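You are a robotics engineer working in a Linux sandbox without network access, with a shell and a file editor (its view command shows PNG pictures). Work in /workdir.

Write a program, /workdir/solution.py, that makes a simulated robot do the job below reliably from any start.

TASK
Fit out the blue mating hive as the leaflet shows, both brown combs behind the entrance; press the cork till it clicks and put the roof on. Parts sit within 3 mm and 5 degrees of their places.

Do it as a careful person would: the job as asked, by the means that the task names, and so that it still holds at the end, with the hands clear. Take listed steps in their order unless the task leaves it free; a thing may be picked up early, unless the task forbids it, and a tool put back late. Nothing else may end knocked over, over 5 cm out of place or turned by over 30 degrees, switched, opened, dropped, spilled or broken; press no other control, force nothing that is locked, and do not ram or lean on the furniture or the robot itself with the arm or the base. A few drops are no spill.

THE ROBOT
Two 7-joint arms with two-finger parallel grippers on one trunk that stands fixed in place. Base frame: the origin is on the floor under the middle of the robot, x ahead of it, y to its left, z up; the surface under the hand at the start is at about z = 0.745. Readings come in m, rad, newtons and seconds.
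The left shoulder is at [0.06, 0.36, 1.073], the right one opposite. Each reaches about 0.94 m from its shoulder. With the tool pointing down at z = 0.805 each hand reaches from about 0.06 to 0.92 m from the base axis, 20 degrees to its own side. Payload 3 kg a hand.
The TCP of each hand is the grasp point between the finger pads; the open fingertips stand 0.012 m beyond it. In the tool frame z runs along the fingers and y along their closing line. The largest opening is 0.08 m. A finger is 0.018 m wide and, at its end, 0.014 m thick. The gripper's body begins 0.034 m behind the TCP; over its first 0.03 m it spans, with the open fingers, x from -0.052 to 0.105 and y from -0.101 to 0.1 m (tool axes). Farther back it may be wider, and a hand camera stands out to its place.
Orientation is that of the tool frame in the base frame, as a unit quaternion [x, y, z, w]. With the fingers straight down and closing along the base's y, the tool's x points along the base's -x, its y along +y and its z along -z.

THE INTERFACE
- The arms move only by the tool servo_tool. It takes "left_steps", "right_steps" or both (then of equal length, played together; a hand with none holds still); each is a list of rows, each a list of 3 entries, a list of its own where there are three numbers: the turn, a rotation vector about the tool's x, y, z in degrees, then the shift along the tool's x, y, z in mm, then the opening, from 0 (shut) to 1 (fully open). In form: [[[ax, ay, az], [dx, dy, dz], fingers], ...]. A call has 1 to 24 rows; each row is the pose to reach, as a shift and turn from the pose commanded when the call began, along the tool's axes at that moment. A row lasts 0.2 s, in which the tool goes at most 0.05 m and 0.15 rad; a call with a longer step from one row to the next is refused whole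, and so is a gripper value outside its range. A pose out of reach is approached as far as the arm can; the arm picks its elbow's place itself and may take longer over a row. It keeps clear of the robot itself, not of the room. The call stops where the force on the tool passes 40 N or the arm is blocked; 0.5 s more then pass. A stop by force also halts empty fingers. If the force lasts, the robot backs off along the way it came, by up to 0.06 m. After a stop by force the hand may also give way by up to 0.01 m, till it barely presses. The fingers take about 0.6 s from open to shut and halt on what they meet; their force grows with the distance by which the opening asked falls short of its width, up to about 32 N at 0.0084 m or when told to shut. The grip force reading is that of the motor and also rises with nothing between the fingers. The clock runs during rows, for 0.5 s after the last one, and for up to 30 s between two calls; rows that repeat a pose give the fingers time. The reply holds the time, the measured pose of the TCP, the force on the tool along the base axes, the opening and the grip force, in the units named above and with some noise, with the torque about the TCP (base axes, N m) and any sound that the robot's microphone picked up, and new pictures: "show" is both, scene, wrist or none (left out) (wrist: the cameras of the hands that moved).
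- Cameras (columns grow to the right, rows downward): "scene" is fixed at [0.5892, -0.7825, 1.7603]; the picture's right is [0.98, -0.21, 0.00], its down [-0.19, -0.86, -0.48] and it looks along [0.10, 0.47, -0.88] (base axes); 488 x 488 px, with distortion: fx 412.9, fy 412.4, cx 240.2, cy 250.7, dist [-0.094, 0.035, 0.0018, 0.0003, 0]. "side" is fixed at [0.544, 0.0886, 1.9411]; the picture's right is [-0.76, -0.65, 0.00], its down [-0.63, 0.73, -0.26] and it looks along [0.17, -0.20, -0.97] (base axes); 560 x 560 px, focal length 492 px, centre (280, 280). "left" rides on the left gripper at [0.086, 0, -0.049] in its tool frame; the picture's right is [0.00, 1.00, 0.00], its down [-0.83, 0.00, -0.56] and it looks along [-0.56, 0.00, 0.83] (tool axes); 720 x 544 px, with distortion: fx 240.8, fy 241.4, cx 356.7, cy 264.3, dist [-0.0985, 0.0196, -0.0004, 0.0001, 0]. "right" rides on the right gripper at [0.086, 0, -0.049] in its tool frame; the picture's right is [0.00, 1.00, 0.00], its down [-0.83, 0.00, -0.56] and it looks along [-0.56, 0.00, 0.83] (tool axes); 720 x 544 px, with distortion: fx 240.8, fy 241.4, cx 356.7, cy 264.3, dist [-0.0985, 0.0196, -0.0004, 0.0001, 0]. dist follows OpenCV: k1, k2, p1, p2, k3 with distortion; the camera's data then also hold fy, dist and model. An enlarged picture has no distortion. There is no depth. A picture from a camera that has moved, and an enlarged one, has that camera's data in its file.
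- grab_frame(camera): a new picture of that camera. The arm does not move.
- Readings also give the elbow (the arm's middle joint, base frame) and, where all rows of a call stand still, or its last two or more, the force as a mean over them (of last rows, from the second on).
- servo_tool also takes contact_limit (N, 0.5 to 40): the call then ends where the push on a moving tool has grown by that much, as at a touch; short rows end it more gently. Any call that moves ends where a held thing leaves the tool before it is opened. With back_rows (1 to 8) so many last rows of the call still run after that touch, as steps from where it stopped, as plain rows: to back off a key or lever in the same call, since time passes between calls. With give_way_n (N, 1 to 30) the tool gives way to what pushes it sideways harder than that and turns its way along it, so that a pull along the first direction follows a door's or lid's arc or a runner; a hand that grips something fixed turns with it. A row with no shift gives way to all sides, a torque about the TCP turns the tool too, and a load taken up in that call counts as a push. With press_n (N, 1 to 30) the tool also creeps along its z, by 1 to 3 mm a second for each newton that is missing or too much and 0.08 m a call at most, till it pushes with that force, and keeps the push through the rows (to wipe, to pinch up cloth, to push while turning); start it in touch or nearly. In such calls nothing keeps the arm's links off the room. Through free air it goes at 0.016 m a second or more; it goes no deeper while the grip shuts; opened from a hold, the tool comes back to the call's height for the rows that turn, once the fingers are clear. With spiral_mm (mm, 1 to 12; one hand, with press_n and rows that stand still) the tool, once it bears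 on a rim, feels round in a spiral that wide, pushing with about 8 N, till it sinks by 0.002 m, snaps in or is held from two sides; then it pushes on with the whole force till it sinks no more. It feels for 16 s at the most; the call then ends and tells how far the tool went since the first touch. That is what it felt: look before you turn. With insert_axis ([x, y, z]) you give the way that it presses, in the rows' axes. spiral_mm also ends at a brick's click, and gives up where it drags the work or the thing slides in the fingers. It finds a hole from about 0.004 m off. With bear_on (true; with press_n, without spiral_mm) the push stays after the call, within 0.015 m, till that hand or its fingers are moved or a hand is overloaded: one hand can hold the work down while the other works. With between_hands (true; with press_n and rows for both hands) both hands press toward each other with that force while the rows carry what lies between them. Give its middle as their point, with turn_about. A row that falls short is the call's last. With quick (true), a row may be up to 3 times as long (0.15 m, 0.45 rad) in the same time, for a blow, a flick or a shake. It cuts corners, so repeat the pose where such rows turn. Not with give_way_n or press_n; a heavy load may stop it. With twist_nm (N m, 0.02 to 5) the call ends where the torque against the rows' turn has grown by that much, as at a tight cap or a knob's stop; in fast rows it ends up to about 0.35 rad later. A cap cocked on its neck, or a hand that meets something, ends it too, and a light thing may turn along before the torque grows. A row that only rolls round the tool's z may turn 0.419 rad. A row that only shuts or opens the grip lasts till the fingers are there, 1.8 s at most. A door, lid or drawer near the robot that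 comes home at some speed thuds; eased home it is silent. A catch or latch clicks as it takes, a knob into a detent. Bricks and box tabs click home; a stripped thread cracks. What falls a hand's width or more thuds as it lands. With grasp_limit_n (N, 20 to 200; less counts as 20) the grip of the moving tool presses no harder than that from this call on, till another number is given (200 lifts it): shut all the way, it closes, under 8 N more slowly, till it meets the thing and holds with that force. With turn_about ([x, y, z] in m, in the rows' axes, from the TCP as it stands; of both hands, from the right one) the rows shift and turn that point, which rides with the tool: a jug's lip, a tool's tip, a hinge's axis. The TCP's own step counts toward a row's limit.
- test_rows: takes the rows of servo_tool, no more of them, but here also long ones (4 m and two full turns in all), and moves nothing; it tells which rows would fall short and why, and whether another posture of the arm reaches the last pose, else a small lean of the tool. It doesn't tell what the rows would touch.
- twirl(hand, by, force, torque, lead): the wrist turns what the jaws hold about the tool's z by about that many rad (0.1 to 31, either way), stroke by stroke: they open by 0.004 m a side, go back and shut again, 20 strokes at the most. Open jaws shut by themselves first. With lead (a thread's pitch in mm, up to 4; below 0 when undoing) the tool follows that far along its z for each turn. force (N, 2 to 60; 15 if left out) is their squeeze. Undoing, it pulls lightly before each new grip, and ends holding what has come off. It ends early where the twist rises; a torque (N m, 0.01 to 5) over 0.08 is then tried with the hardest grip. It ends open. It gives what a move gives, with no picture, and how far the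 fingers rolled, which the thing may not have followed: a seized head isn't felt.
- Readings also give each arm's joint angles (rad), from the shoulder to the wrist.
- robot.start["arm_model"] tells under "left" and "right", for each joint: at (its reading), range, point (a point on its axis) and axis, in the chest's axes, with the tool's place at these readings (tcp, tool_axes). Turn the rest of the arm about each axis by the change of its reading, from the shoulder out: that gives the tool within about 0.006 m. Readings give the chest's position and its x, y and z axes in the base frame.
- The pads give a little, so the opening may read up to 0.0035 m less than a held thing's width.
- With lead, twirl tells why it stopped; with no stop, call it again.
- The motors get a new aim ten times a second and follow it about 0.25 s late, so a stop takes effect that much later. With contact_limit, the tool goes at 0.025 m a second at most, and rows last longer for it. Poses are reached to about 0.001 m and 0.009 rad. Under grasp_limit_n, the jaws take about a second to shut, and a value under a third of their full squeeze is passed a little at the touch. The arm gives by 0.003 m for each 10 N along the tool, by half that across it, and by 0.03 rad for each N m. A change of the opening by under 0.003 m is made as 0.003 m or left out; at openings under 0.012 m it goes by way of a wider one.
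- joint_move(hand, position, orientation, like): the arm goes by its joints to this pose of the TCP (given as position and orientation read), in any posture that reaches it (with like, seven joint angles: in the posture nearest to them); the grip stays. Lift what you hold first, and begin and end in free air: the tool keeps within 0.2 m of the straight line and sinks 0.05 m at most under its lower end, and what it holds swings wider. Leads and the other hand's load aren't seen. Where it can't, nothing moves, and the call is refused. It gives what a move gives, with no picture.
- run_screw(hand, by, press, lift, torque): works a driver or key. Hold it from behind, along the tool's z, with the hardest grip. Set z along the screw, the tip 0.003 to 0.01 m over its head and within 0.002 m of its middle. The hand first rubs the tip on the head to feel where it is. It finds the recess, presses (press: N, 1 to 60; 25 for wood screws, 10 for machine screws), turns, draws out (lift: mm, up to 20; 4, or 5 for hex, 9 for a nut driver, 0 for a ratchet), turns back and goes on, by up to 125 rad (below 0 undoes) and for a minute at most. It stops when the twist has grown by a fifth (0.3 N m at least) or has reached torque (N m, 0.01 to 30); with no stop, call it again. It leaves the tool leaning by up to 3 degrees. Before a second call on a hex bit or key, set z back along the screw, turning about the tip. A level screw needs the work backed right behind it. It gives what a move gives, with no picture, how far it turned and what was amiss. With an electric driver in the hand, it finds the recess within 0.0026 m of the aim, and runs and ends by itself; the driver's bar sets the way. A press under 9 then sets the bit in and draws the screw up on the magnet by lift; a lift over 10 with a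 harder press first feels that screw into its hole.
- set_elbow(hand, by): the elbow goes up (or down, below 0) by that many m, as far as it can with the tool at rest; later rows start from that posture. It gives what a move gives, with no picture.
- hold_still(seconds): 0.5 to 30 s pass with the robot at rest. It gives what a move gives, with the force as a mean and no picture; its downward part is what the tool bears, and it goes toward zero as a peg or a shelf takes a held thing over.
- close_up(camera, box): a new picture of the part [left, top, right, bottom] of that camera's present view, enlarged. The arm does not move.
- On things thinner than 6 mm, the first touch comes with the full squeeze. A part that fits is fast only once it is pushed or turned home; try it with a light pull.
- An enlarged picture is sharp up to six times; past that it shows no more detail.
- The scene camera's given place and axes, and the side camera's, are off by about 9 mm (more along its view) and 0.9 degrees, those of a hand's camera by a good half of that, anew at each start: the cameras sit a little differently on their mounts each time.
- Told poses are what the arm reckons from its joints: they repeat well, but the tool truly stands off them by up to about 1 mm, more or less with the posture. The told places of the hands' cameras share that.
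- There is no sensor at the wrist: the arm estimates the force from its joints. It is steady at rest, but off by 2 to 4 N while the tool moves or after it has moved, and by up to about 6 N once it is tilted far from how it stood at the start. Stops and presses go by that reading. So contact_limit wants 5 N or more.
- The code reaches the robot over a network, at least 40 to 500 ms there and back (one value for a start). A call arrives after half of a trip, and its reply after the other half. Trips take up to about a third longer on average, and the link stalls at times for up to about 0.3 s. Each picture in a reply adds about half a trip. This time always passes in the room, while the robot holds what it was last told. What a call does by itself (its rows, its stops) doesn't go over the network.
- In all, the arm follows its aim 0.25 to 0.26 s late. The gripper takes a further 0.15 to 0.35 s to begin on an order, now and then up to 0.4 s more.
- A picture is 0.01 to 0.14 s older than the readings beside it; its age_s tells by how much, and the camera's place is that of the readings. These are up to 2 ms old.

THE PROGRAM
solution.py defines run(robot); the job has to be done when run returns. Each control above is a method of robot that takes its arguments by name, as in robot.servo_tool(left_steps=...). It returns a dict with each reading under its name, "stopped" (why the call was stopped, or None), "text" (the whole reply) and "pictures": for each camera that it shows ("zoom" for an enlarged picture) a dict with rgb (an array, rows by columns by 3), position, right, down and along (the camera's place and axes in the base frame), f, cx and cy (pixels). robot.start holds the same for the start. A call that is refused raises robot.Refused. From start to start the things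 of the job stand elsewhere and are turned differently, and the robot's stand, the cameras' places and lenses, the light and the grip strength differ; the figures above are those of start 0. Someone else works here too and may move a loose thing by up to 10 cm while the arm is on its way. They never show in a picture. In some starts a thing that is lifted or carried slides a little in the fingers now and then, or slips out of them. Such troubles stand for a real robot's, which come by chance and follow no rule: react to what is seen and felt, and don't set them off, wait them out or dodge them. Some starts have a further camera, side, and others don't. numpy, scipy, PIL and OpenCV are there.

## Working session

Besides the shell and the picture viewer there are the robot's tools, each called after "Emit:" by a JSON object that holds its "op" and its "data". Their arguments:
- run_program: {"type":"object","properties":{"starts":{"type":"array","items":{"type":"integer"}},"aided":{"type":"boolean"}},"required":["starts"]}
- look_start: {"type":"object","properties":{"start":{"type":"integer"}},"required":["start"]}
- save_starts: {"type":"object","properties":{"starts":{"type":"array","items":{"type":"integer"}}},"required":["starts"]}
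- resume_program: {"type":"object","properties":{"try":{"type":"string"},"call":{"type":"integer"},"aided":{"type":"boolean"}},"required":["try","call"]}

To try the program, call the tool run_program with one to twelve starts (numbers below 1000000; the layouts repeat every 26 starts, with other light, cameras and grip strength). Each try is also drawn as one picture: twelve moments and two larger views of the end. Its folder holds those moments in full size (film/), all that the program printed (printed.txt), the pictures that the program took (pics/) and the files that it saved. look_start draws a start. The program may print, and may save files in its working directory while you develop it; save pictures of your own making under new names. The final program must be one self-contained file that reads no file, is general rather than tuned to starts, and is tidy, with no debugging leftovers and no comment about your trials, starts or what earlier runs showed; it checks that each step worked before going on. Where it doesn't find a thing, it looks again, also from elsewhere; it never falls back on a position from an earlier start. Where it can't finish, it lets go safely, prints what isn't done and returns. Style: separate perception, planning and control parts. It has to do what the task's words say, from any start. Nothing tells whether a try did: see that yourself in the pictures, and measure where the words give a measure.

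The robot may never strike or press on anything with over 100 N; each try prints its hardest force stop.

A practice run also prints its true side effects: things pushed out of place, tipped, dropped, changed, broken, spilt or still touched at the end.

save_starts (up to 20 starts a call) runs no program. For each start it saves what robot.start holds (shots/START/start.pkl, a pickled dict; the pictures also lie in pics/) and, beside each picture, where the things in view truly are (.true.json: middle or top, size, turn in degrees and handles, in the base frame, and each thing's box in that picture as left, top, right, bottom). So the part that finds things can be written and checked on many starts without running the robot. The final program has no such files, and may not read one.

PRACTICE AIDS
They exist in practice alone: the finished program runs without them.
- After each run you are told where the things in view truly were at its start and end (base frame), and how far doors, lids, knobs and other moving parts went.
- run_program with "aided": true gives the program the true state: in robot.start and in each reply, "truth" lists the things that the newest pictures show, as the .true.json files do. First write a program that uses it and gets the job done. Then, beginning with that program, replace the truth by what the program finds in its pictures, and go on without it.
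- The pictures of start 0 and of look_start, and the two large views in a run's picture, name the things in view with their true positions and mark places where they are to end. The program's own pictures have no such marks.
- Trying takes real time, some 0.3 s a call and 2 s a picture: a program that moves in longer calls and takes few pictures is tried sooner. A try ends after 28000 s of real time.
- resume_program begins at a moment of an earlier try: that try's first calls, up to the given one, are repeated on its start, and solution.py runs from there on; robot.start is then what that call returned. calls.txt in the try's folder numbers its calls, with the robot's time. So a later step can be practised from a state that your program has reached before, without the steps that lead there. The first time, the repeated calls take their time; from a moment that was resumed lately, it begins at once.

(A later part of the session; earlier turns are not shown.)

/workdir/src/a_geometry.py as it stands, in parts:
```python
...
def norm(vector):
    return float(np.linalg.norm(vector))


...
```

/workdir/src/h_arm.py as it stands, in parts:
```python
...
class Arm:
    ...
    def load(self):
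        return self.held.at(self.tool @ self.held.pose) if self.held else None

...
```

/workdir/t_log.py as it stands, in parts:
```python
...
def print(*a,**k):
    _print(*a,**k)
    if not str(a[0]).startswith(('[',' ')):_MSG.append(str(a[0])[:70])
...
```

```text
                                                                                                                                                                                                                                                                                                                                                                                                                                                                                                                                                                                                                                                                                                                                                                                                                                                                                                                                                                                                                                                                                                                                                                                                                                                                                                                                                                                                                                                                                                                                                                                                                                                                                                                                                                                                                                                                                                                                                                                                                                                                                                                                                                    the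 left hand touched something on its way down|inner cover: the left hand touched something on its way down|inner cover: the left hand touched something on its way down|inner cover: the left hand touched something on its way down|inner cover: the left hand touched something on its way down|inner cover: the left hand touched something on its way down|Not done: inner cover, cell holder, cork, roof
[603 2776s] end

start 71: the program ran to its end; ended at 782 s after 334 calls; force stops 0; side effects: none; picture: runs/040_start71/film.png
truly, at the start (base frame, m): mating hive body middle [0.75, -0.167, 0.795], turned -95.0 degrees; yellow foundation frame middle [0.845, -0.426, 0.804], turned -90.0 degrees; brown comb frame middle [0.845, -0.555, 0.804], turned -90.0 degrees; brown comb frame middle [0.845, -0.383, 0.804], turned -90.0 degrees; yellow foundation frame middle [0.845, -0.469, 0.804], turned -90.0 degrees; yellow foundation frame middle [0.845, -0.512, 0.804], turned -90.0 degrees; queen excluder middle [0.845, -0.331, 0.799], turned -90.0 degrees; hive feeder middle [0.684, -0.545, 0.799], turned 114.0 degrees; bee fondant middle [0.708, -0.465, 0.79], turned -90.0 degrees; entrance gate middle [0.663, -0.362, 0.782], turned -90.0 degrees; inner cover middle [0.686, 0.178, 0.765], turned -110.0 degrees; queen cell holder middle [0.725, -0.416, 0.784], turned -125.0 degrees; hive roof middle [0.887, 0.18, 0.788], turned 92.0 degrees; feed hole cork middle [0.735, -0.335, 0.794], turned -90.0 degrees; frame board middle [0.78, -0.445, 0.79], turned -90.0 degrees
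truly, at the end (base frame, m): mating hive body middle [0.694, -0.132, 0.795], turned -95.0 degrees; yellow foundation frame middle [0.707, -0.134, 0.799], turned -95.0 degrees; brown comb frame middle [0.712, -0.071, 0.799], turned -95.0 degrees; brown comb frame middle [0.71, -0.103, 0.799], turned -95.0 degrees; yellow foundation frame middle [0.714, -0.039, 0.799], turned -95.0 degrees; yellow foundation frame middle [0.703, -0.166, 0.799], turned -95.0 degrees; queen excluder middle [0.701, -0.186, 0.795], turned -95.0 degrees; hive feeder middle [0.698, -0.219, 0.795], turned -95.0 degrees; bee fondant middle [0.699, -0.219, 0.79], turned -98.0 degrees; entrance gate middle [0.639, -0.081, 0.779], turned -96.0 degrees; inner cover middle [0.706, -0.133, 0.849], turned -95.0 degrees; queen cell holder middle [0.71, -0.087, 0.838], turned -66.0 degrees; hive roof middle [0.706, -0.133, 0.862], turned 85.0 degrees; feed hole cork middle [0.698, -0.217, 0.847], turned -90.0 degrees; frame board middle [0.78, -0.445, 0.79], turned -90.0 degrees
                                                                                                                                                                                                                                                                                                                                                                                                                                                                                                                                                                                                                                                                                                                                                                                                                                                                                                                                                                                                                                                                                                                                                                                                                                                                                                                                                                                      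                                                                                                                                                                                                                                                                                                                                                                                                                                                                                                                                                                                                                                                                                                                                                                                                                                                                                                                                                                                                                                                                                               feeder: the right arm did not get there: stopped in row 10 (right hand|The hive is fitted out.
[334 1800s] end

start 72: the program ran to its end; ended at 772 s after 330 calls; force stops 0; side effects: none; picture: runs/040_start72/film.png
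truly, at the start (base frame, m): mating hive body middle [0.699, -0.159, 0.795], turned 179.0 degrees; yellow foundation frame middle [0.795, -0.426, 0.804], turned -90.0 degrees; brown comb frame middle [0.795, -0.555, 0.804], turned -90.0 degrees; brown comb frame middle [0.795, -0.383, 0.804], turned -90.0 degrees; yellow foundation frame middle [0.795, -0.469, 0.804], turned -90.0 degrees; yellow foundation frame middle [0.795, -0.512, 0.804], turned -90.0 degrees; queen excluder middle [0.795, -0.331, 0.799], turned -90.0 degrees; hive feeder middle [0.664, -0.571, 0.799], turned 179.0 degrees; bee fondant middle [0.626, -0.467, 0.79], turned 60.0 degrees; entrance gate middle [0.613, -0.362, 0.782], turned -90.0 degrees; inner cover middle [0.667, 0.207, 0.767], turned -101.0 degrees; queen cell holder middle [0.685, -0.39, 0.784], turned -90.0 degrees; hive roof middle [0.925, 0.168, 0.786], turned -94.0 degrees; feed hole cork middle [0.685, -0.335, 0.794], turned -90.0 degrees
truly, at the end (base frame, m): mating hive body middle [0.699, -0.159, 0.795], turned 179.0 degrees; yellow foundation frame middle [0.795, -0.175, 0.799], turned -1.0 degrees; brown comb frame middle [0.73, -0.171, 0.799], turned -1.0 degrees; brown comb frame middle [0.762, -0.173, 0.799], turned -1.0 degrees; yellow foundation frame middle [0.698, -0.171, 0.799], turned -1.0 degrees; yellow foundation frame middle [0.666, -0.171, 0.799], turned -2.0 degrees; queen excluder middle [0.648, -0.171, 0.795], turned -1.0 degrees; hive feeder middle [0.614, -0.17, 0.795], turned 178.0 degrees; bee fondant middle [0.614, -0.17, 0.79], turned 177.0 degrees; entrance gate middle [0.748, -0.101, 0.779], turned 179.0 degrees; inner cover middle [0.699, -0.172, 0.849], turned 179.0 degrees;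 queen cell holder middle [0.746, -0.174, 0.837], turned -74.0 degrees; hive roof middle [0.7, -0.172, 0.862], turned -1.0 degrees; feed hole cork middle [0.615, -0.171, 0.847], turned -76.0 degrees; frame board middle [0.73, -0.445, 0.79], turned -90.0 degrees
                                                                                                                                                                                                                                                                                                                                                                                                                                                                                                                                                                                                                                                                                                                                                                                                                                                                                                                                                                                                                                                                                                                                                                                                                                                                                                                                                                                                                                                                                                                                                                                                                                                                                                                                                                                                                                                                                                                                                                                                                                                                                                                                                                                                                          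                                                                                                                                                                                                                                                                                                                                  The hive is fitted out.
[330 1775s] end

start 73: the program ran to its end; ended at 962 s after 425 calls; force stops 0; side effects: none; picture: runs/040_start73/film.png
truly, at the start (base frame, m): mating hive body middle [0.77, -0.062, 0.795], turned 115.0 degrees; yellow foundation frame middle [0.836, -0.427, 0.804], turned -94.0 degrees; brown comb frame middle [0.826, -0.555, 0.804], turned -94.0 degrees; brown comb frame middle [0.839, -0.384, 0.804], turned -94.0 degrees; yellow foundation frame middle [0.833, -0.469, 0.804], turned -94.0 degrees; yellow foundation frame middle [0.829, -0.512, 0.804], turned -94.0 degrees; queen excluder middle [0.843, -0.331, 0.799], turned -94.0 degrees; hive feeder middle [0.712, -0.54, 0.799], turned -92.0 degrees; bee fondant middle [0.696, -0.455, 0.79], turned -94.0 degrees; entrance gate middle [0.644, -0.36, 0.763], turned -89.0 degrees; inner cover middle [0.76, 0.223, 0.767], turned -81.0 degrees; queen cell holder middle [0.696, -0.389, 0.78], turned -76.0 degrees; hive roof middle [0.923, 0.25, 0.788], turned -93.0 degrees; feed hole cork middle [0.733, -0.327, 0.794], turned -94.0 degrees
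truly, at the end (base frame, m): mating hive body middle [0.714, -0.097, 0.795], turned 69.0 degrees; yellow foundation frame middle [0.703, -0.092, 0.799], turned -111.0 degrees; brown comb frame middle [0.692, -0.122, 0.799], turned -111.0 degrees; brown comb frame middle [0.68, -0.151, 0.799], turned 69.0 degrees; yellow foundation frame middle [0.67, -0.181, 0.799], turned -111.0 degrees; yellow foundation frame middle [0.714, -0.061, 0.799], turned -110.0 degrees; queen excluder middle [0.721, -0.044, 0.795], turned -111.0 degrees; hive feeder middle [0.732, -0.012, 0.795], turned -111.0 degrees; bee fondant middle [0.732, -0.01, 0.79], turned 71.0 degrees; entrance gate middle [0.753, -0.162, 0.779], turned 69.0 degrees; inner cover middle [0.703, -0.094, 0.849], turned 69.0 degrees; queen cell holder middle [0.685, -0.138, 0.838], turned -62.0 degrees; hive roof middle [0.703, -0.093, 0.862], turned -111.0 degrees; feed hole cork middle [0.733, -0.015, 0.847], turned -51.0 degrees; frame board middle [0.77, -0.441, 0.79], turned -94.0 degrees
                                                                                                                                                                                                                                                                                                                                                                                                                                                                                                                                                                                                                                                                                                                                                                                                                                                                                                                                                                                                                                                                                                                                                                                                                                                                                                                                                                                    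                                                                                                                                                                                                                                                                                                                                                                                                                                                                                                                                                                                                                                                                                                                                                                                                                                                                                                                                                                                                                                                                                                                                 feeder: the feeder is not where it was|The hive is fitted out.
[425 2159s] end
```

```bash
cd /workdir; echo == 68; grep -n "step ====" runs/040_start68/printed.txt | tail -1; awk '/=========== roof/{p=1} p' runs/040_start68/printed.txt | cut -c1-200 | head -50
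```

```text
== 68
217:[358 1831s] step =========== roof [ 0.5 -0.2 -0.2] [-0.1  0.7  0.4]
[358 1831s] step =========== roof [ 0.5 -0.2 -0.2] [-0.1  0.7  0.4]
[358 1831s] from_table -> NONE
[358 1831s] drag roof
[358 1832s] stroke roof [-33.25   5.41   0.  ] lean 10
[360 1837s] follow roof True 0.87/426 a0.87 [-0.6  0.3 -0.1] [-0.  -0.1 -0.1] 
[361 1842s]    reply stopped in row 20 (left hand): the force on the tool changed by as much as was asked; the commanded pose now lies on the row's line, as far along as the tool got stopped in row 20
roof: the left hand touched something on its way down
[362 1844s] from_table -> NONE
[362 1844s] drag roof
[362 1845s] stroke roof [-33.04   5.4    0.  ] lean 10
[364 1848s] follow roof False 0.16/425 a0.16 [ 0.1 -1.   0.7] [ 0.9 -0.1  0.5] 
roof: the roof is not where it was
[368 1856s] locate roof 0.92  [834. 246. 788.] yaw 86 
[368 1857s] from_table -> l c=6.3 w=16 tcp=[-1, 0, 58] lean=15 hd=-94 to hive lean=15 hd=-87
[373 1870s] follow hive True 0.84/1985 a0.84 [-0.6 -1.7  0.1] [-0.  -0.2  0.1] 
[375 1875s] follow roof True 0.87/308 a0.87 [ 0.2 -0.2 -0.1] [-0.7 -0.  -0.1] 
[377 1879s] follow roof True 0.75/305 a0.75 [-0.4  0.   0.3] [0.2 0.1 0. ] 
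[379 1885s] grip -> width 15.7 F [0.8 0.1 0.4]
[385 1909s] pin 0.70 [ 0.4 -1.5 -0.2] [-0.16  0.25 -0.02]
[385 1911s] load roof 0.26/806 [ 2.2 -0.1 -2. ] [ 0.1  1.  -0.4] 
roof: the roof does not show in the fingers as it was taken
[386 1917s] from_hand -> l c=4.4 w=16 tcp=[-1, 0, 58] lean=15 hd=-87 to hive lean=15 hd=-87
[389 1924s] pin 0.73 [ 0.1 -1.5 -0.1] [-0.16  0.27 -0.01]
[389 1926s] load roof 0.35/768 [-1.6 -0.3 -6.9] [ 0.4 -0.5 -0.4] 
[391 1941s]    reply stopped in row 6 (left hand): the force on the tool changed by as much as was asked; the commanded pose now lies on the row's line, as far along as the tool got stopped in row 6 (
[392 1944s] insert -> False above seat [ 1.4  0.5 20.6] [ 0.  -0.2 -0. ] F [ 0.7  0.1 -2. ]
[395 1949s] pin 0.71 [ 0.4 -1.5 -0.2] [-0.15  0.25 -0.04]
[395 1951s] load roof 0.29/734 [ 1.6 -0.4 -1. ] [ 0.6  1.1 -0.3] 
[397 1968s]    reply stopped in row 6 (left hand): the force on the tool changed by as much as was asked; the commanded pose now lies on the row's line, as far along as the tool got stopped in row 6 (
[398 1971s] insert -> False above seat [ 0.1  0.8 20.2] [-0.3  0.  -0.1] F [ 0.4 -0.5 -2.5]
[401 1978s] pin 0.70 [ 0.5 -1.3 -0.4] [-0.15  0.24 -0.03]
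[401 1980s] load roof 0.24/732 [ 1.4 -0.  -1. ] [ 0.   0.5 -0.1] 
roof: the roof does not show in the fingers as it was taken
[402 1990s] put_aside roof
roof: there is no room to set the roof down
[402 1990s] put_aside roof
roof: there is no room to set the roof down
[402 1990s] put_aside roof
roof: there is no room to set the roof down
[402 1991s] put_aside roof
roof: there is no room to set the roof down
[402 1991s] put_aside roof
roof: there is no room to set the roof down
[402 1991s] put_aside roof
roof: there is no room to set the roof down
[402 1991s] put_aside roof
roof: there is no room to set the roof down
[402 1991s] put_aside roof
roof: there is no room to set the roof down
[402 1992s] put_aside roof
```

```bash
cd /workdir; echo == 70; awk '/=========== inner cover/{p=1} p' runs/040_start70/printed.txt | cut -c1-200 | head -70
```

```text
== 70
[362 2045s] step =========== inner cover [ 0.5 -0.2  0.1] [ 0.2  0.4 -0. ]
[362 2045s] from_table -> l c=1.7 w=14 tcp=[-1, 0, 22] lean=15 hd=-81 to hive lean=15 hd=-174
[367 2058s] follow hive True 0.72/3311 a0.72 [ 0.6 -1.8  0.3] [ 0.  -0.2 -0. ] 
[369 2063s] follow inner cover True 0.85/466 a0.85 [-0.3 -0.2  0.3] [ 0.1 -0.2 -0.1] 
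[371 2069s] follow inner cover True 0.92/490 a0.92 [ 0.3 -0.  -0. ] [-0.   0.3  0. ] 
[373 2074s] grip -> width 13.6 F [0.1 0.3 0.3]
[379 2103s] pin 0.69 [-0.5  0.1 -1.5] [ 0.19  0.02 -0.1 ]
[379 2103s] load inner cover 0.73/969 [-0.3  0.3  0.7] [-0.4 -0.3 -0.3] 
[382 2115s] insert -> False above seat [ 0.2  1.3 11.1] [ 0.2 -0.1 -0.4] F [-0.5  0.5 -2.4]
[385 2120s] pin 0.69 [-0.9  0.1 -1.4] [ 0.19  0.06 -0.08]
[385 2120s] load inner cover 0.82/869 [ 0.2 -0.2 -0.4] [ 0.3 -0.2  0.2] 
[388 2128s] insert -> False above seat [ 1.1  1.2 11.5] [ 0.  -0.1  0. ] F [ 0.1 -0.4 -1.9]
[391 2134s] pin 0.70 [-0.9  0.1 -1.4] [ 0.2   0.06 -0.09]
[391 2134s] load inner cover 0.84/784 [-0.   0.1  0.1] [-0.  0. -0.] 
[394 2143s] insert -> False above seat [ 1.6  2.3 10.4] [ 0.1 -0.1  0.1] F [ 0.6 -0.4 -2.4]
[397 2148s] pin 0.69 [-0.7 -0.1 -1.5] [ 0.17  0.04 -0.1 ]
[397 2148s] load inner cover 0.84/702 [0.4 0.1 0.1] [-0.1  1.  -0.2] 
[400 2156s] insert -> False above seat [-0.8 -0.1 11.2] [-0.1 -0.1  0.2] F [-1.8 -0.5 -2.1]
[403 2162s] pin 0.71 [-0.7 -0.2 -1.5] [ 0.16  0.04 -0.13]
[403 2162s] load inner cover 0.78/658 [-0.1  0.   0.1] [-0.1  0.   0.1] 
[406 2174s] insert -> False above seat [ 1.4 -0.4 11. ] [-0.2 -0.1  0. ] F [-0.7 -0.7 -2.1]
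[409 2181s] pin 0.69 [-0.6 -0.1 -1.5] [ 0.18  0.04 -0.12]
[409 2181s] load inner cover 0.80/627 [0.  0.2 0. ] [-0.5 -0.  -0.1] 
[412 2193s] insert -> False above seat [-0.8  2.1 10.6] [-0.4 -0.2 -0.1] F [ 0.3 -1.9 -2. ]
inner cover: the inner cover did not go in
[419 2236s] locate hive 0.69  [ 692. -117.  795.] yaw 6 
[419 2236s] from_hand -> l c=1.3 w=14 tcp=[-1, 0, 22] lean=3 hd=0 to hive lean=15 hd=-174
[426 2275s] pin 0.69 [ 0.8 -0.   0.1] [ 0.15  0.03 -0.09]
[426 2276s] load inner cover 0.80/586 [-0.1 -0.5 -0.8] [ 1.  -0.2  0.2] 
[429 2288s] insert -> False above seat [ 0.9  1.  11.2] [ 0.1  0.1 -0.2] F [-0.7 -1.  -2.3]
[432 2295s] pin 0.70 [1.  0.1 0.1] [ 0.16  0.02 -0.11]
[432 2295s] load inner cover 0.75/568 [-0.6 -0.1  0.1] [0.6 0.  0.2] 
[434 2305s]    reply stopped in row 8 (left hand): the force on the tool changed by as much as was asked; the commanded pose now lies on the row's line, as far along as the tool got stopped in row 8 (
[435 2308s] insert -> False above seat [1.2 0.4 7.3] [-0.  -0.2  0.3] F [-1.8 -0.8 -1.7]
[438 2315s] pin 0.71 [0.5 0.1 0.2] [ 0.14  0.07 -0.  ]
[438 2316s] load inner cover 0.78/525 [ 0.6 -0.2 -0.1] [ 0.3 -0.4  0.2] 
inner cover: the left arm did not get there: out of reach
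[440 2323s] put_aside inner cover
[449 2361s] locate inner cover 0.79  [734. 255. 767.] yaw 95 
[449 2361s] from_table -> l c=3.6 w=14 tcp=[1, 0, 19] lean=3 hd=-85 to hive lean=0 hd=-174
[453 2372s] follow hive True 0.72/3229 a0.72 [ 0.7 -1.9 -0.1] [ 0.1  0.  -0. ] 
[455 2377s] follow inner cover True 0.84/218 a0.84 [ 0.  -0.   0.2] [-0.4  0.2 -0. ] 
inner cover: the left hand touched something on its way down
[461 2393s] locate inner cover 0.80  [734. 255. 767.] yaw 95 
[461 2393s] from_table -> l c=3.9 w=14 tcp=[1, 0, 19] lean=3 hd=95 to hive lean=0 hd=6
[465 2405s] follow hive True 0.72/3235 a0.72 [-0.3  0.1 -0. ] [0. 0. 0.] 
[467 2410s] follow inner cover True 0.87/215 a0.87 [ 0.  -0.2 -0.5] [-0.4 -0.1 -0.1] 
inner cover: the left hand touched something on its way down
[473 2428s] locate inner cover 0.79  [735. 254. 767.] yaw 95 
[473 2428s] from_table -> l c=4.7 w=14 tcp=[14, 0, 21] lean=30 hd=-85 to hive lean=30 hd=-174
[477 2438s] follow hive True 0.75/2981 a0.75 [ 0.4 -0.   0.2] [-0.  0. -0.] 
[479 2443s] follow inner cover True 0.86/191 a0.86 [-0.1  0.1  0.2] [-0.5  0.1 -0.1] 
inner cover: the left hand touched something on its way down
[485 2457s] locate inner cover 0.77  [735. 255. 767.] yaw 95 
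[485 2457s] from_table -> l c=5.6 w=14 tcp=[1, 0, 22] lean=3 hd=-85 to hive lean=0 hd=-174
[489 2467s] follow hive True 0.74/3280 a0.74 [-0.1 -0.   0.2] [-0.1 -0.   0. ] 
[491 2472s] follow inner cover True 0.84/220 a0.84 [-0.1  0.   0.2] [-0.5  0.2 -0. ] 
inner cover: the left hand touched something on its way down
[497 2488s] locate inner cover 0.80  [735. 255. 767.] yaw 95 
[497 2488s] from_table -> l c=5.8 w=14 tcp=[1, 0, 22] lean=3 hd=95 to hive lean=0 hd=6
[501 2499s] follow hive True 0.74/3227 a0.74 [-0.1  0.  -0.3] [ 0.1 -0.  -0. ] 
[503 2504s] follow inner cover True 0.87/217 a0.87 [-0.2 -0.2 -0.7] [-0.5  0.  -0.1] 
inner cover: the left hand touched something on its way down
[509 2523s] locate inner cover 0.79  [734. 255. 767.] yaw 95 
[509 2523s] from_table -> l c=6.4 w=14 tcp=[-3, 0, 21] lean=30 hd=-85 to hive lean=30 hd=-174
[513 2534s] follow hive True 0.72/2955 a0.72 [ 0.1  0.2 -0. ] [0. 0. 0.] 
[515 2538s] follow inner cover True 0.87/197 a0.87 [-0.3 -0.4 -0.4] [-0.6 -0.2 -0.1] 
inner cover: the left hand touched something on its way down
[521 2555s] locate inner cover 0.79  [735. 255. 767.] yaw 95 
[521 2555s] from_table -> l c=7.7 w=14 tcp=[1, 0, 19] lean=3 hd=-85 to hive lean=0 hd=-174
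```

```bash
cd /workdir; cat t37.py; python3 - <<'E'
import pickle,numpy as np
np.set_printoptions(suppress=True,linewidth=200,precision=2)
J=pickle.load(open('runs/040_start70/joints.pkl','rb'))
for n,c,t,(l,r) in J:
    if 360<=n<=386 or 438<=n<=472: print(n,c[:6],round(t),(np.array(l[0])*1000).round(1),np.array(l[2]),(np.array(l[3])*1000).round(),round(l[4]*1000,1),'| R',(np.array(r[0])*1000).round())
E
sed -n 378,384p runs/040_start70/calls.txt | cut -c1-300; ls runs/040_start70 | head -8
```

```text
import pickle,sys,numpy as np
J=pickle.load(open(f'runs/{sys.argv[1]}/joints.pkl','rb'))
for n,name,t,a in J:
    if int(sys.argv[2])<=n<=int(sys.argv[3]): print(n,name,round(t,1),*[(np.array(x[0])*1000).round().tolist()+[round(x[4]*1000,1)] for x in a])
360 servo_ 970 [475.9 119.9 975.5] [ 0.46 -0.15  0.08  2.61  1.7   0.37 -2.06] [  87.  339. 1398.] 49.2 | R [ 652. -185.  808.]
361 servo_ 974 [475.9 119.8 975.5] [ 0.46 -0.15  0.08  2.61  1.7   0.37 -2.06] [  87.  339. 1398.] 49.2 | R [ 652. -193.  892.]
363 servo_ 979 [475.9 119.8 975.5] [ 0.46 -0.15  0.08  2.61  1.7   0.37 -2.06] [  87.  339. 1398.] 49.2 | R [ 618. -620. 1113.]
364 servo_ 982 [680.9 -86.4 969.8] [ 0.68  0.82 -0.09  1.1   0.08  1.22 -0.67] [ 288.  186. 1230.] 49.2 | R [ 618. -620. 1113.]
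366 servo_ 986 [ 658.6 -117.   970.6] [ 0.83  0.83 -0.26  1.1   0.21  1.23  0.55] [ 270.  163. 1227.] 49.2 | R [ 619. -619. 1113.]
368 servo_ 991 [653.4 164.2 894.8] [ 0.56  0.52 -0.21  1.81 -0.15  0.95 -0.95] [ 261.  254. 1308.] 23.2 | R [ 619. -619. 1113.]
370 servo_ 996 [654.7 165.1 807.3] [ 0.56  0.69 -0.22  1.79 -0.13  0.82 -0.94] [ 292.  235. 1266.] 23.2 | R [ 619. -619. 1113.]
372 servo_ 1000 [652.6 173.9 778. ] [ 0.55  0.73 -0.21  1.81 -0.14  0.75 -0.94] [ 300.  234. 1255.] 23.2 | R [ 619. -619. 1113.]
373 servo_ 1002 [652.5 173.9 778.2] [ 0.55  0.73 -0.21  1.81 -0.13  0.75 -0.94] [ 300.  234. 1255.] 13.6 | R [ 619. -619. 1113.]
374 servo_ 1004 [652.6 174.8 895.1] [ 0.58  0.51 -0.24  1.83 -0.15  0.95 -0.98] [ 258.  254. 1310.] 13.6 | R [ 619. -619. 1113.]
375 servo_ 1010 [ 689.5 -108.5  896.8] [ 0.59  0.85  0.11  1.29 -0.35  0.84 -2.17] [ 297.  190. 1219.] 13.6 | R [ 619. -620. 1113.]
376 servo_ 1012 [ 689.8 -108.5  876.7] [ 0.59  0.88  0.1   1.28 -0.35  0.81 -2.16] [ 301.  187. 1210.] 13.6 | R [ 619. -619. 1113.]
378 servo_ 1017 [ 689.  -108.   876.4] [ 0.59  0.88  0.1   1.29 -0.35  0.81 -2.16] [ 301.  188. 1211.] 13.6 | R [ 628. -454.  973.]
380 servo_ 1020 [ 689.8 -105.8  871.1] [ 0.6   0.89  0.09  1.29 -0.37  0.81 -2.16] [ 301.  186. 1208.] 13.6 | R [ 629. -454.  973.]
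381 servo_ 1022 [ 689.8 -105.8  862.2] [ 0.6   0.9   0.09  1.29 -0.38  0.8  -2.16] [ 303.  185. 1204.] 13.6 | R [ 629. -454.  973.]
382 servo_ 1023 [ 690.2 -105.4  873. ] [ 0.6   0.89  0.1   1.29 -0.37  0.81 -2.17] [ 301.  187. 1209.] 13.6 | R [ 629. -454.  973.]
383 servo_ 1025 [ 689.3 -108.6  876.9] [ 0.6   0.89  0.1   1.28 -0.36  0.82 -2.16] [ 300.  186. 1210.] 13.6 | R [ 629. -454.  973.]
386 servo_ 1028 [ 691.1 -105.6  871.8] [ 0.59  0.89  0.1   1.29 -0.37  0.8  -2.15] [ 301.  187. 1209.] 13.6 | R [ 629. -454.  973.]
439 servo_ 1137 [ 691.4 -102.6  869.7] [ 0.56  0.88  0.12  1.32 -0.37  0.76 -2.17] [ 304.  193. 1211.] 13.6 | R [ 628. -452.  973.]
440 servo_ 1139 [ 690.6 -102.2  894.1] [ 0.56  0.84  0.13  1.33 -0.36  0.8  -2.17] [ 300.  197. 1224.] 13.6 | R [ 628. -452.  973.]
441 servo_ 1144 [734.1 253.9 895.4] [ 0.41  0.65 -0.23  1.61 -0.15  0.96 -1.17] [ 302.  277. 1276.] 13.6 | R [ 628. -452.  973.]
442 servo_ 1150 [734.4 254.5 802. ] [ 0.38  0.81 -0.21  1.59 -0.15  0.82 -1.13] [ 331.  270. 1232.] 13.6 | R [ 628. -452.  973.]
443 servo_ 1152 [734.6 254.2 781.8] [ 0.4   0.85 -0.23  1.58 -0.13  0.79 -1.14] [ 336.  264. 1220.] 13.6 | R [ 628. -452.  973.]
444 servo_ 1153 [734.6 254.3 782.1] [ 0.4   0.85 -0.23  1.58 -0.13  0.79 -1.14] [ 336.  264. 1220.] 23.6 | R [ 628. -452.  973.]
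445 servo_ 1156 [734.2 246.1 896. ] [ 0.41  0.65 -0.23  1.6  -0.15  0.97 -1.16] [ 302.  274. 1275.] 23.6 | R [ 628. -452.  973.]
446 servo_ 1158 [741.8 245.1 920. ] [ 0.34  0.6  -0.2   1.61  0.14  0.94 -0.84] [ 298.  295. 1287.] 23.6 | R [ 628. -452.  973.]
448 servo_ 1163 [744.2 262.  919.5] [ 0.53  0.65 -0.47  1.6   0.34  0.97  0.58] [ 295.  265. 1279.] 23.6 | R [ 628. -452.  973.]
450 servo_ 1169 [681.5 -86.3 966.6] [ 0.66  0.83 -0.06  1.09  0.04  1.22 -0.65] [ 290.  187. 1227.] 23.6 | R [ 627. -452.  973.]
452 servo_ 1173 [ 658.5 -116.9  966.4] [ 0.84  0.85 -0.28  1.08  0.21  1.24  0.55] [ 270.  159. 1222.] 23.6 | R [ 628. -452.  973.]
454 servo_ 1177 [733.9 255.5 893.8] [ 0.26  0.61 -0.12  1.67  0.08  0.87 -1.37] [ 302.  307. 1285.] 23.6 | R [ 628. -452.  973.]
456 servo_ 1183 [734.5 257.9 806.3] [ 0.25  0.76 -0.12  1.65  0.12  0.73 -1.4 ] [ 332.  300. 1244.] 23.6 | R [ 628. -452.  973.]
457 servo_ 1185 [734.8 257.2 891.3] [ 0.26  0.61 -0.12  1.66  0.09  0.87 -1.38] [ 304.  307. 1284.] 23.6 | R [ 628. -452.  973.]
458 servo_ 1187 [741.3 244.  912.7] [ 0.34  0.62 -0.21  1.61  0.15  0.93 -0.86] [ 300.  292. 1284.] 23.6 | R [ 628. -452.  973.]
460 servo_ 1192 [743.8 260.9 912.8] [ 0.55  0.67 -0.49  1.61  0.36  0.96  0.57] [ 296.  261. 1276.] 23.6 | R [ 628. -452.  973.]
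462 servo_ 1198 [681.5 -88.6 964.9] [ 0.67  0.83 -0.07  1.08  0.05  1.23 -0.66] [ 291.  185. 1224.] 23.6 | R [ 628. -452.  973.]
464 servo_ 1202 [ 659.2 -118.8  964.7] [ 0.84  0.85 -0.28  1.07  0.22  1.24  0.55] [ 271.  158. 1220.] 23.6 | R [ 628. -452.  973.]
466 servo_ 1207 [734.6 255.4 891.9] [ 0.69  0.73 -0.65  1.64  0.51  0.96  1.52] [ 292.  233. 1264.] 23.6 | R [ 628. -452.  973.]
468 servo_ 1213 [734.5 255.4 804.7] [ 0.64  0.87 -0.56  1.63  0.58  0.81  1.49] [ 317.  225. 1223.] 23.6 | R [ 628. -452.  973.]
469 servo_ 1214 [734.5 255.7 892.1] [ 0.68  0.72 -0.63  1.65  0.49  0.94  1.53] [ 291.  234. 1266.] 23.6 | R [ 628. -452.  973.]
470 servo_ 1220 [742.4 245.  913.4] [ 0.33  0.62 -0.19  1.6   0.14  0.94 -0.85] [ 301.  295. 1284.] 23.6 | R [ 628. -452.  973.]
472 servo_ 1224 [745.1 262.7 913.5] [ 0.53  0.66 -0.47  1.6   0.35  0.96  0.57] [ 297.  265. 1277.] 23.6 | R [ 628. -452.  973.]
378 1016.6 s servo_tool
379 1017.1 s close_up
380 1019.5 s servo_tool
381 1021.9 s servo_tool
382 1023.4 s servo_tool
383 1024.9 s servo_tool
384 1025.3 s close_up
calls.txt
film
film.png
joints.pkl
log.pkl
o027_fhive.jpg
o029_fhive.jpg
o036_lhive.jpg
```

```bash
cd /workdir; cat src/f_kinematics.py
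```

```text
# ======================================================================================
# Planning, part 1: what the arms can reach, and paths for the tool
# ======================================================================================

DOWN = np.diag([-1.0, 1, -1])
MOST_TWIST = 150 * DEG


def wrap(angle):
    return (angle + np.pi) % (2 * np.pi) - np.pi


def tool_pose(position, heading, direction=-EZ):
    """The tool pointing in a direction; at heading 0 and straight down, its camera looks ahead."""
    return pose(align(-EZ, direction) @ rot(EZ, heading) @ DOWN, position)


def heading_of(tools):
    return np.arctan2(-tools[..., 1, 0] - tools[..., 0, 1], tools[..., 1, 1] - tools[..., 0, 0])


def lean_of(tools):
    return np.arccos(np.clip(-tools[..., 2, 2], -1, 1))


def capped(vectors, longest):
    return vectors * np.minimum(1, longest / np.maximum(np.linalg.norm(vectors, axis=-1, keepdims=True), 1e-9))


class Chain:
    """The joints of one arm."""

    def __init__(self, start, side):
        model, chest = start["arm_model"][side], pose(np.array(start["chest axes"]).T, start["chest position"])
        self.points, self.axes = apply(chest, model["point"]), unit(np.array(model["axis"]) @ chest[:3, :3].T)
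        self.tool = chest @ pose(Rotation.from_matrix(np.array(model["tool_axes"]).T).as_matrix(), model["tcp"])
        self.at, limits = np.array(model["at"]), np.array(model["range"])
        self.low, self.high = limits[:, 0] + 0.1, limits[:, 1] - 0.1
        self.shoulder = self.points[0]
        self.girth = 70 * MM    # how far the middle of the forearm has to stay above things
        self.middle_twist = (heading_of(self.tool) - self.bearing(self.tool[:3, 3])
                             + np.sign(self.axes[6, 2]) * (limits[6].mean() - self.at[6]))

    def bearing(self, points):
        return np.arctan2(points[..., 1] - self.shoulder[1], points[..., 0] - self.shoulder[0])

    def span(self, points):
        return np.linalg.norm((points - self.shoulder)[..., :2], axis=-1)

    def twist(self, tools):
        """How far the wrist's last joint stands off the middle of its range."""
        return wrap(heading_of(tools) - self.bearing(tools[..., :3, 3]) - self.middle_twist)

    def strain(self, tools):
        """A cost for tool poses that grows toward the ends of the arm's range, and is infinite well past them."""
        twist, stretch = np.abs(self.twist(tools)), self.span(tools[..., :3, 3] - 0.2 * tools[..., :3, 2])
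        cost = (lean_of(tools) / (38 * DEG)) ** 2 + (twist / (130 * DEG)) ** 4 + 2 * ramp(stretch, 0.73, 0.8)
        return np.where((twist < MOST_TWIST) & (stretch < 0.8), cost, np.inf)

    def forward(self, joints):
        """The tool's axes and place, and each joint's axis and point, for many postures."""
        turn, offset, axes, points = np.tile(np.eye(3), (len(joints), 1, 1)), np.zeros((len(joints), 3)), [], []
        for axis, point, change in zip(self.axes, self.points, (joints - self.at).T):
            axes.append(turn @ axis)
            points.append(turn @ point + offset)
            turn = turn @ Rotation.from_rotvec(change[:, None] * axis).as_matrix()
            offset = points[-1] - turn @ point
        return turn @ self.tool[:3, :3], turn @ self.tool[:3, 3] + offset, np.stack(axes, 1), np.stack(points, 1)

    def postures(self, tools, spare):
        """Joint angles for these tool poses, pushed out by the spare; and which of the poses they meet."""
        goals = tools[:, :3, 3] + spare * unit(tools[:, :3, 3] - 0.2 * tools[:, :3, 2] - self.shoulder)
        joints = np.tile(self.at, (len(tools), 1))
        joints[:, 0] += np.sign(self.axes[0, 2]) * (self.bearing(goals) - self.bearing(self.tool[:3, 3]))
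        joints[:, 6] += np.sign(self.axes[6, 2]) * (self.twist(tools) - self.twist(self.tool))
        willing = np.array([1, 1, 0.4, 1, 1, 1, 1])
        for _ in range(30):
            turn, place, axes, points = self.forward(np.clip(joints, self.low, self.high, out=joints))
            miss = goals - place
            slant = Rotation.from_matrix(tools[:, :3, :3] @ turn.transpose(0, 2, 1)).as_rotvec()
            jacobian = np.concatenate([np.cross(axes, place[:, None] - points), 0.3 * axes], axis=2) * willing[:, None]
            error = np.hstack([capped(miss, 0.06), 0.3 * capped(slant, 0.2)])
            pull = np.linalg.solve(jacobian.transpose(0, 2, 1) @ jacobian + 3e-4 * np.eye(6), error[..., None])
            joints += capped((jacobian @ pull)[..., 0] * willing, 0.5)
        return joints, (np.linalg.norm(miss, axis=1) < 1 * MM) & (np.linalg.norm(slant, axis=1) < 0.4 * DEG)

    def forearm(self, joints):
        """The middles of some balls that hold the forearm's lower end, which bulges toward the other arm."""
        _, _, axes, points = self.forward(joints)
        inward = axes[:, 5] * -np.sign(self.shoulder[1] * self.axes[5, 1])
        upward = axes[:, 4] * np.sign(self.axes[4] @ (self.points[3] - self.points[5]))
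        return np.stack([points[:, 5] + aside * inward + back * upward
                         for aside, back in ((0, 0), (0.075, 0), (0.06, 0.08), (0.04, 0.16), (0, 0.22))], axis=1)

    def reaches(self, tools, relief=None, spare=6 * MM):
        """Which of these tool poses the arm can take, with some reach to spare and its forearm clear of the relief."""
        joints, met = self.postures(tools, spare)
        if relief:
            balls = self.forearm(joints)
            met &= (balls[..., 2] - relief.under(balls, 50) > self.girth).all(1)
        return met & (np.abs(self.twist(tools)) < MOST_TWIST)

    def sweep(self, start, end, pivot=np.zeros(3)):
        """A way between two tool poses that turns within the wrist's range, the pivot going straight."""
        ends = np.array([start, end])
        first, last = self.twist(ends) + self.bearing(ends[:, :3, 3]) + self.middle_twist

        def at(share):
            direction = (1 - share) * start[:3, 2] + share * end[:3, 2]
            result = tool_pose((1 - share) * apply(start, pivot) + share * apply(end, pivot),
                               first + share * (last - first), direction)
            return result @ shift(*-pivot)
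        return at


def eased(way, pace=1.0):
    """Rows along a way (a function from 0..1 to poses) that start and end gently."""
    shares = np.linspace(0, 1, 25)
    samples = [way(share) for share in shares]
    strides = np.cumsum([0] + [max(distance(a, b) / 0.046, angle_between(a, b) / 0.14, 1e-6)
                               for a, b in zip(samples, samples[1:])])
    for count in itertools.count(1):
        speeds = np.minimum(np.minimum(np.arange(1, count + 1), np.arange(count, 0, -1)) / 3, 1)
        if speeds.sum() * pace >= strides[-1]:
            return [way(share) for share in np.interp(np.cumsum(speeds) / speeds.sum(), strides / strides[-1], shares)]


def line(start, end):
    return eased(functools.partial(between, start, end))


def creep(start, end, stride):
    """Rows at an even pace."""
    count = int(np.ceil(max(distance(start, end) / stride, angle_between(start, end) / (1.5 * DEG), 1)))
    return [between(start, end, k / count) for k in range(1, count + 1)]
```

```bash
cd /workdir; cat > t53.py <<'E'
import pickle,sys,numpy as np
from scipy.spatial.transform import Rotation as R
np.set_printoptions(suppress=True,linewidth=200,precision=2)
J=pickle.load(open(f'runs/{sys.argv[1]}/joints.pkl','rb'));k='lr'.index(sys.argv[4]);last=None
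for n,c,t,a in J:
    if int(sys.argv[2])<=n<=int(sys.argv[3]):
        p=np.array(a[k][0])*1000;M=R.from_quat(a[k][1]).as_matrix()
        if last is None or np.linalg.norm(p-last)>2:print(n,c[:6],p.round(1),'z-axis',np.degrees(M[:2,2]),'hd %.1f'%np.degrees(np.arctan2(-M[1,0]-M[0,1],M[1,1]-M[0,0])),np.array(a[k][2]))
        last=p
E
python3 t53.py 040_start70 290 460 l; grep -n "reply\|unwind\|: the" runs/040_start70/printed.txt | cut -c1-200 | head -20
```

```text
290 servo_ [741.  361.  890.9] z-axis [0. 0.] hd -122.9 [-0.2   0.62  0.23  1.67 -0.17  0.87 -2.04]
292 servo_ [682.7 331.  891.1] z-axis [-0.01 -0.34] hd -2.7 [ 0.18  0.46 -0.14  1.93  0.1   0.76 -0.07]
294 servo_ [724.9 291.2 891.6] z-axis [ 0.01 -0.16] hd 97.6 [ 0.46  0.61 -0.41  1.73  0.31  0.87  1.62]
296 servo_ [688.8 329.  898.8] z-axis [31.9 -0.3] hd 0.1 [ 0.14  0.4  -0.09  2.29 -0.04 -0.14  0.11]
298 servo_ [689.  329.4 808. ] z-axis [31.71 -0.1 ] hd -0.4 [ 0.13  0.64 -0.09  2.22 -0.04 -0.3   0.11]
300 servo_ [705.4 330.3 783.2] z-axis [32.49 -0.4 ] hd -0.2 [ 0.11  0.74 -0.07  2.13 -0.04 -0.33  0.11]
302 servo_ [704.9 330.4 901.8] z-axis [32.79 -0.51] hd -0.2 [ 0.11  0.43 -0.07  2.24 -0.05 -0.14  0.1 ]
303 servo_ [664.1  25.8 902.6] z-axis [ 23.38 -23.25] hd -44.9 [ 0.02  0.58  0.46  2.05 -0.23 -0.01 -0.21]
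304 servo_ [664.2  26.2 883.7] z-axis [ 23.38 -23.25] hd -44.9 [ 0.05  0.62  0.43  2.05 -0.23 -0.04 -0.21]
306 servo_ [664.1  25.2 777.6] z-axis [ 23.79 -24.05] hd -44.8 [ 0.15  0.87  0.31  1.95 -0.24 -0.22 -0.24]
308 servo_ [663.6  26.6 775.1] z-axis [ 23.34 -23.7 ] hd -45.3 [ 0.15  0.87  0.31  1.95 -0.25 -0.21 -0.25]
309 servo_ [663.6  27.  771.4] z-axis [ 23.34 -23.7 ] hd -45.3 [ 0.15  0.88  0.31  1.94 -0.25 -0.21 -0.25]
311 servo_ [651.4  39.9 903.5] z-axis [ 23.34 -23.7 ] hd -45.3 [-0.05  0.56  0.51  2.12 -0.25 -0.04 -0.22]
312 servo_ [684.3 -18.3 892.3] z-axis [-0.05 -0.25] hd -74.3 [ 0.2   0.82  0.46  1.4  -0.38  1.02 -0.56]
314 servo_ [707.7  23.9 891.9] z-axis [ 0.03 -0.23] hd 15.7 [ 0.35  0.76  0.16  1.41 -0.13  0.98  0.82]
316 servo_ [706.5  34.5 891.5] z-axis [0. 0.] hd -149.3 [-0.01  0.86  0.65  1.42 -0.56  1.05 -1.85]
318 servo_ [641.6  33.7 892.1] z-axis [-0.01 -0.47] hd -29.3 [ 0.23  0.59  0.32  1.74 -0.23  0.84  0.13]
320 servo_ [662.3 -20.6 891.5] z-axis [-0.21 -0.29] hd 71.0 [ 0.56  0.7  -0.    1.51  0.01  0.93  1.8 ]
322 servo_ [ 619.6  620.8 1111. ] z-axis [-0.   -0.57] hd -0.2 [-0.24  0.19 -0.22  1.72  0.05  1.24 -0.47]
353 servo_ [475.7 119.3 975.6] z-axis [ 20.31 -35.47] hd -59.9 [ 0.46 -0.15  0.08  2.61  1.7   0.36 -2.07]
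364 servo_ [680.9 -86.4 969.8] z-axis [ 0.01 -0.57] hd -72.2 [ 0.68  0.82 -0.09  1.1   0.08  1.22 -0.67]
366 servo_ [ 658.6 -117.   970.6] z-axis [ 0.1  -0.69] hd -1.9 [ 0.83  0.83 -0.26  1.1   0.21  1.23  0.55]
368 servo_ [653.4 164.2 894.8] z-axis [-2.   14.44] hd -81.2 [ 0.56  0.52 -0.21  1.81 -0.15  0.95 -0.95]
370 servo_ [654.7 165.1 807.3] z-axis [-2.52 15.03] hd -81.2 [ 0.56  0.69 -0.22  1.79 -0.13  0.82 -0.94]
372 servo_ [652.6 173.9 778. ] z-axis [-1.9 15. ] hd -81.7 [ 0.55  0.73 -0.21  1.81 -0.14  0.75 -0.94]
374 servo_ [652.6 174.8 895.1] z-axis [-1.9 15. ] hd -81.7 [ 0.58  0.51 -0.24  1.83 -0.15  0.95 -0.98]
375 servo_ [ 689.5 -108.5  896.8] z-axis [14.73  1.12] hd -174.0 [ 0.59  0.85  0.11  1.29 -0.35  0.84 -2.17]
376 servo_ [ 689.8 -108.5  876.7] z-axis [14.84  1.14] hd -173.9 [ 0.59  0.88  0.1   1.28 -0.35  0.81 -2.16]
380 servo_ [ 689.8 -105.8  871.1] z-axis [15.13  2.15] hd -174.9 [ 0.6   0.89  0.09  1.29 -0.37  0.81 -2.16]
381 servo_ [ 689.8 -105.8  862.2] z-axis [15.13  2.15] hd -174.9 [ 0.6   0.9   0.09  1.29 -0.38  0.8  -2.16]
382 servo_ [ 690.2 -105.4  873. ] z-axis [15.13  2.15] hd -174.9 [ 0.6   0.89  0.1   1.29 -0.37  0.81 -2.17]
383 servo_ [ 689.3 -108.6  876.9] z-axis [14.92  1.88] hd -174.3 [ 0.6   0.89  0.1   1.28 -0.36  0.82 -2.16]
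386 servo_ [ 691.1 -105.6  871.8] z-axis [15.38  1.79] hd -174.3 [ 0.59  0.89  0.1   1.29 -0.37  0.8  -2.15]
387 servo_ [ 690.6 -105.6  862.5] z-axis [15.38  1.66] hd -174.4 [ 0.59  0.9   0.1   1.29 -0.38  0.78 -2.15]
388 servo_ [ 691.  -105.3  872.9] z-axis [15.38  1.79] hd -174.3 [ 0.59  0.89  0.1   1.29 -0.37  0.8  -2.15]
389 servo_ [ 689.  -108.2  877.1] z-axis [15.28  1.23] hd -174.2 [ 0.59  0.88  0.11  1.3  -0.37  0.8  -2.15]
392 servo_ [ 691.5 -104.1  870.6] z-axis [15.38  1.67] hd -174.3 [ 0.59  0.89  0.1   1.3  -0.38  0.79 -2.15]
393 servo_ [ 691.5 -104.7  863.5] z-axis [15.93  1.7 ] hd -174.3 [ 0.59  0.9   0.09  1.3  -0.38  0.78 -2.14]
394 servo_ [ 691.4 -104.2  871.9] z-axis [15.37  1.9 ] hd -174.3 [ 0.59  0.89  0.1   1.29 -0.38  0.8  -2.15]
395 servo_ [ 689.3 -108.2  876.9] z-axis [15.38  1.33] hd -174.3 [ 0.59  0.88  0.11  1.29 -0.37  0.8  -2.15]
398 servo_ [ 690.1 -106.8  871.6] z-axis [14.37  1.62] hd -174.3 [ 0.58  0.9   0.11  1.28 -0.36  0.82 -2.16]
399 servo_ [ 690.2 -106.5  861.4] z-axis [14.36  1.73] hd -174.3 [ 0.59  0.91  0.11  1.27 -0.37  0.81 -2.16]
400 servo_ [ 689.3 -106.6  872.8] z-axis [14.36  1.73] hd -174.3 [ 0.58  0.89  0.12  1.28 -0.37  0.82 -2.16]
401 servo_ [ 689.4 -107.4  876.6] z-axis [14.36  1.73] hd -174.3 [ 0.58  0.89  0.12  1.28 -0.37  0.83 -2.16]
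404 servo_ [ 691.8 -106.9  870.9] z-axis [14.47  1.74] hd -174.3 [ 0.58  0.9   0.12  1.26 -0.37  0.82 -2.17]
405 servo_ [ 691.9 -107.2  865.5] z-axis [14.5   1.07] hd -174.2 [ 0.58  0.91  0.12  1.27 -0.37  0.8  -2.16]
406 servo_ [ 691.5 -106.7  872.7] z-axis [14.36  1.73] hd -174.3 [ 0.58  0.9   0.12  1.27 -0.37  0.83 -2.16]
407 servo_ [ 689.7 -107.7  877. ] z-axis [14.36  1.73] hd -174.3 [ 0.58  0.89  0.12  1.27 -0.37  0.83 -2.16]
410 servo_ [ 690.  -104.1  870.7] z-axis [14.47  2.07] hd -174.4 [ 0.58  0.89  0.12  1.28 -0.38  0.82 -2.16]
411 servo_ [ 689.5 -104.4  865.1] z-axis [14.45  2.41] hd -174.4 [ 0.59  0.9   0.11  1.27 -0.38  0.82 -2.15]
412 servo_ [ 689.  -104.4  872.3] z-axis [14.47  2.07] hd -174.4 [ 0.58  0.89  0.12  1.29 -0.38  0.82 -2.16]
413 servo_ [ 689.5 -104.6  897.2] z-axis [14.22  2.3 ] hd -174.3 [ 0.58  0.85  0.13  1.28 -0.37  0.87 -2.17]
414 servo_ [ 709.5  284.9 1024.4] z-axis [6.28 0.66] hd -81.0 [ 0.25  0.31 -0.14  1.81  0.02  0.92 -1.31]
415 servo_ [ 619.8  620.1 1110.6] z-axis [ 0.23 -0.23] hd 0.0 [ 0.04  0.21 -0.52  1.72  0.12  1.24 -0.51]
421 servo_ [ 709.3  187.1 1000.2] z-axis [8.81 0.77] hd -104.3 [ 0.34  0.37 -0.08  1.8  -0.04  0.83 -1.53]
422 servo_ [ 688.6 -105.5  896.7] z-axis [14.47  1.75] hd -174.2 [ 0.59  0.85  0.11  1.29 -0.35  0.85 -2.17]
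423 servo_ [ 688.6 -106.3  875.9] z-axis [14.46  1.87] hd -174.2 [ 0.59  0.88  0.11  1.29 -0.36  0.82 -2.16]
427 servo_ [ 690.9 -103.2  870.9] z-axis [14.47  1.88] hd -174.1 [ 0.58  0.89  0.11  1.28 -0.36  0.81 -2.16]
428 servo_ [ 690.8 -103.5  864.7] z-axis [14.59  1.8 ] hd -174.8 [ 0.58  0.9   0.11  1.28 -0.37  0.81 -2.17]
429 servo_ [ 690.4 -103.4  872.1] z-axis [14.49  1.37] hd -174.6 [ 0.58  0.89  0.12  1.29 -0.36  0.81 -2.17]
430 servo_ [ 688.7 -105.9  875.8] z-axis [14.3   0.91] hd -174.6 [ 0.58  0.88  0.12  1.3  -0.36  0.81 -2.17]
433 servo_ [ 691.3 -103.8  870.6] z-axis [14.86  0.89] hd -174.0 [ 0.58  0.89  0.12  1.3  -0.36  0.79 -2.16]
434 servo_ [ 691.4 -103.9  865.2] z-axis [14.95  1.23] hd -174.1 [ 0.58  0.9   0.11  1.29 -0.37  0.79 -2.15]
435 servo_ [ 691.3 -103.8  868.4] z-axis [14.75  0.77] hd -174.0 [ 0.57  0.89  0.12  1.3  -0.37  0.79 -2.16]
436 servo_ [ 689.8 -104.2  872.8] z-axis [14.56  0.31] hd -174.0 [ 0.57  0.88  0.12  1.31 -0.36  0.78 -2.16]
439 servo_ [ 691.4 -102.6  869.7] z-axis [15.01  0.06] hd -174.3 [ 0.56  0.88  0.12  1.32 -0.37  0.76 -2.17]
440 servo_ [ 690.6 -102.2  894.1] z-axis [15.01  0.06] hd -174.3 [ 0.56  0.84  0.13  1.33 -0.36  0.8  -2.17]
441 servo_ [734.1 253.9 895.4] z-axis [ 0.06 15.44] hd -84.5 [ 0.41  0.65 -0.23  1.61 -0.15  0.96 -1.17]
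442 servo_ [734.4 254.5 802. ] z-axis [ 0.06 15.44] hd -84.5 [ 0.38  0.81 -0.21  1.59 -0.15  0.82 -1.13]
443 servo_ [734.6 254.2 781.8] z-axis [ 0.06 15.44] hd -84.5 [ 0.4   0.85 -0.23  1.58 -0.13  0.79 -1.14]
445 servo_ [734.2 246.1 896. ] z-axis [ 0.06 15.44] hd -84.5 [ 0.41  0.65 -0.23  1.6  -0.15  0.97 -1.16]
446 servo_ [741.8 245.1 920. ] z-axis [0.1 0.2] hd -53.5 [ 0.34  0.6  -0.2   1.61  0.14  0.94 -0.84]
448 servo_ [744.2 262.  919.5] z-axis [-0.04  0.11] hd 36.4 [ 0.53  0.65 -0.47  1.6   0.34  0.97  0.58]
450 servo_ [681.5 -86.3 966.6] z-axis [0.14 0.19] hd -72.2 [ 0.66  0.83 -0.06  1.09  0.04  1.22 -0.65]
452 servo_ [ 658.5 -116.9  966.4] z-axis [0.01 0.34] hd -1.8 [ 0.84  0.85 -0.28  1.08  0.21  1.24  0.55]
454 servo_ [733.9 255.5 893.8] z-axis [-0.1  0.4] hd -84.7 [ 0.26  0.61 -0.12  1.67  0.08  0.87 -1.37]
456 servo_ [734.5 257.9 806.3] z-axis [-0.16 -0.01] hd -84.6 [ 0.25  0.76 -0.12  1.65  0.12  0.73 -1.4 ]
457 servo_ [734.8 257.2 891.3] z-axis [-0.16 -0.01] hd -84.6 [ 0.26  0.61 -0.12  1.66  0.09  0.87 -1.38]
458 servo_ [741.3 244.  912.7] z-axis [0.05 0.1 ] hd -53.9 [ 0.34  0.62 -0.21  1.61  0.15  0.93 -0.86]
460 servo_ [743.8 260.9 912.8] z-axis [0.07 0.14] hd 36.4 [ 0.55  0.67 -0.49  1.61  0.36  0.96  0.57]
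50:[87 952s]    reply stopped in row 10 (right hand): the force on the tool changed by as much as was asked; the commanded pose now lies on the row's line, as far along as the tool got stopped in row 
56:excluder: the excluder is not where it was
92:[148 1151s]    reply stopped in row 6 (right hand): the held thing left the tool; the commanded pose is now the measured one stopped in row 6 (right hand): the held thing left the tool; the command
93:brown comb 2: the right arm did not get there: stopped in row 6 (right hand): the held thing left the tool; the commanded pose is now the measured one
186:[331 1923s]    reply stopped in row 4 (right hand): the held thing left the tool; the commanded pose is now the measured one heard: thud | stopped in row 4 (right hand): the held thing left the to
187:gate: the right arm did not get there: stopped in row 4 (right hand): the held thing left the tool; the commanded pose is now the measured one
227:inner cover: the inner cover did not go in
235:[434 2305s]    reply stopped in row 8 (left hand): the force on the tool changed by as much as was asked; the commanded pose now lies on the row's line, as far along as the tool got stopped in row
239:inner cover: the left arm did not get there: out of reach
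245:inner cover: the left hand touched something on its way down
250:inner cover: the left hand touched something on its way down
255:inner cover: the left hand touched something on its way down
260:inner cover: the left hand touched something on its way down
265:inner cover: the left hand touched something on its way down
270:inner cover: the left hand touched something on its way down
275:inner cover: the left hand touched something on its way down
280:inner cover: the left hand touched something on its way down
285:inner cover: the left hand touched something on its way down
290:inner cover: the left hand touched something on its way down
295:inner cover: the left hand touched something on its way down
```

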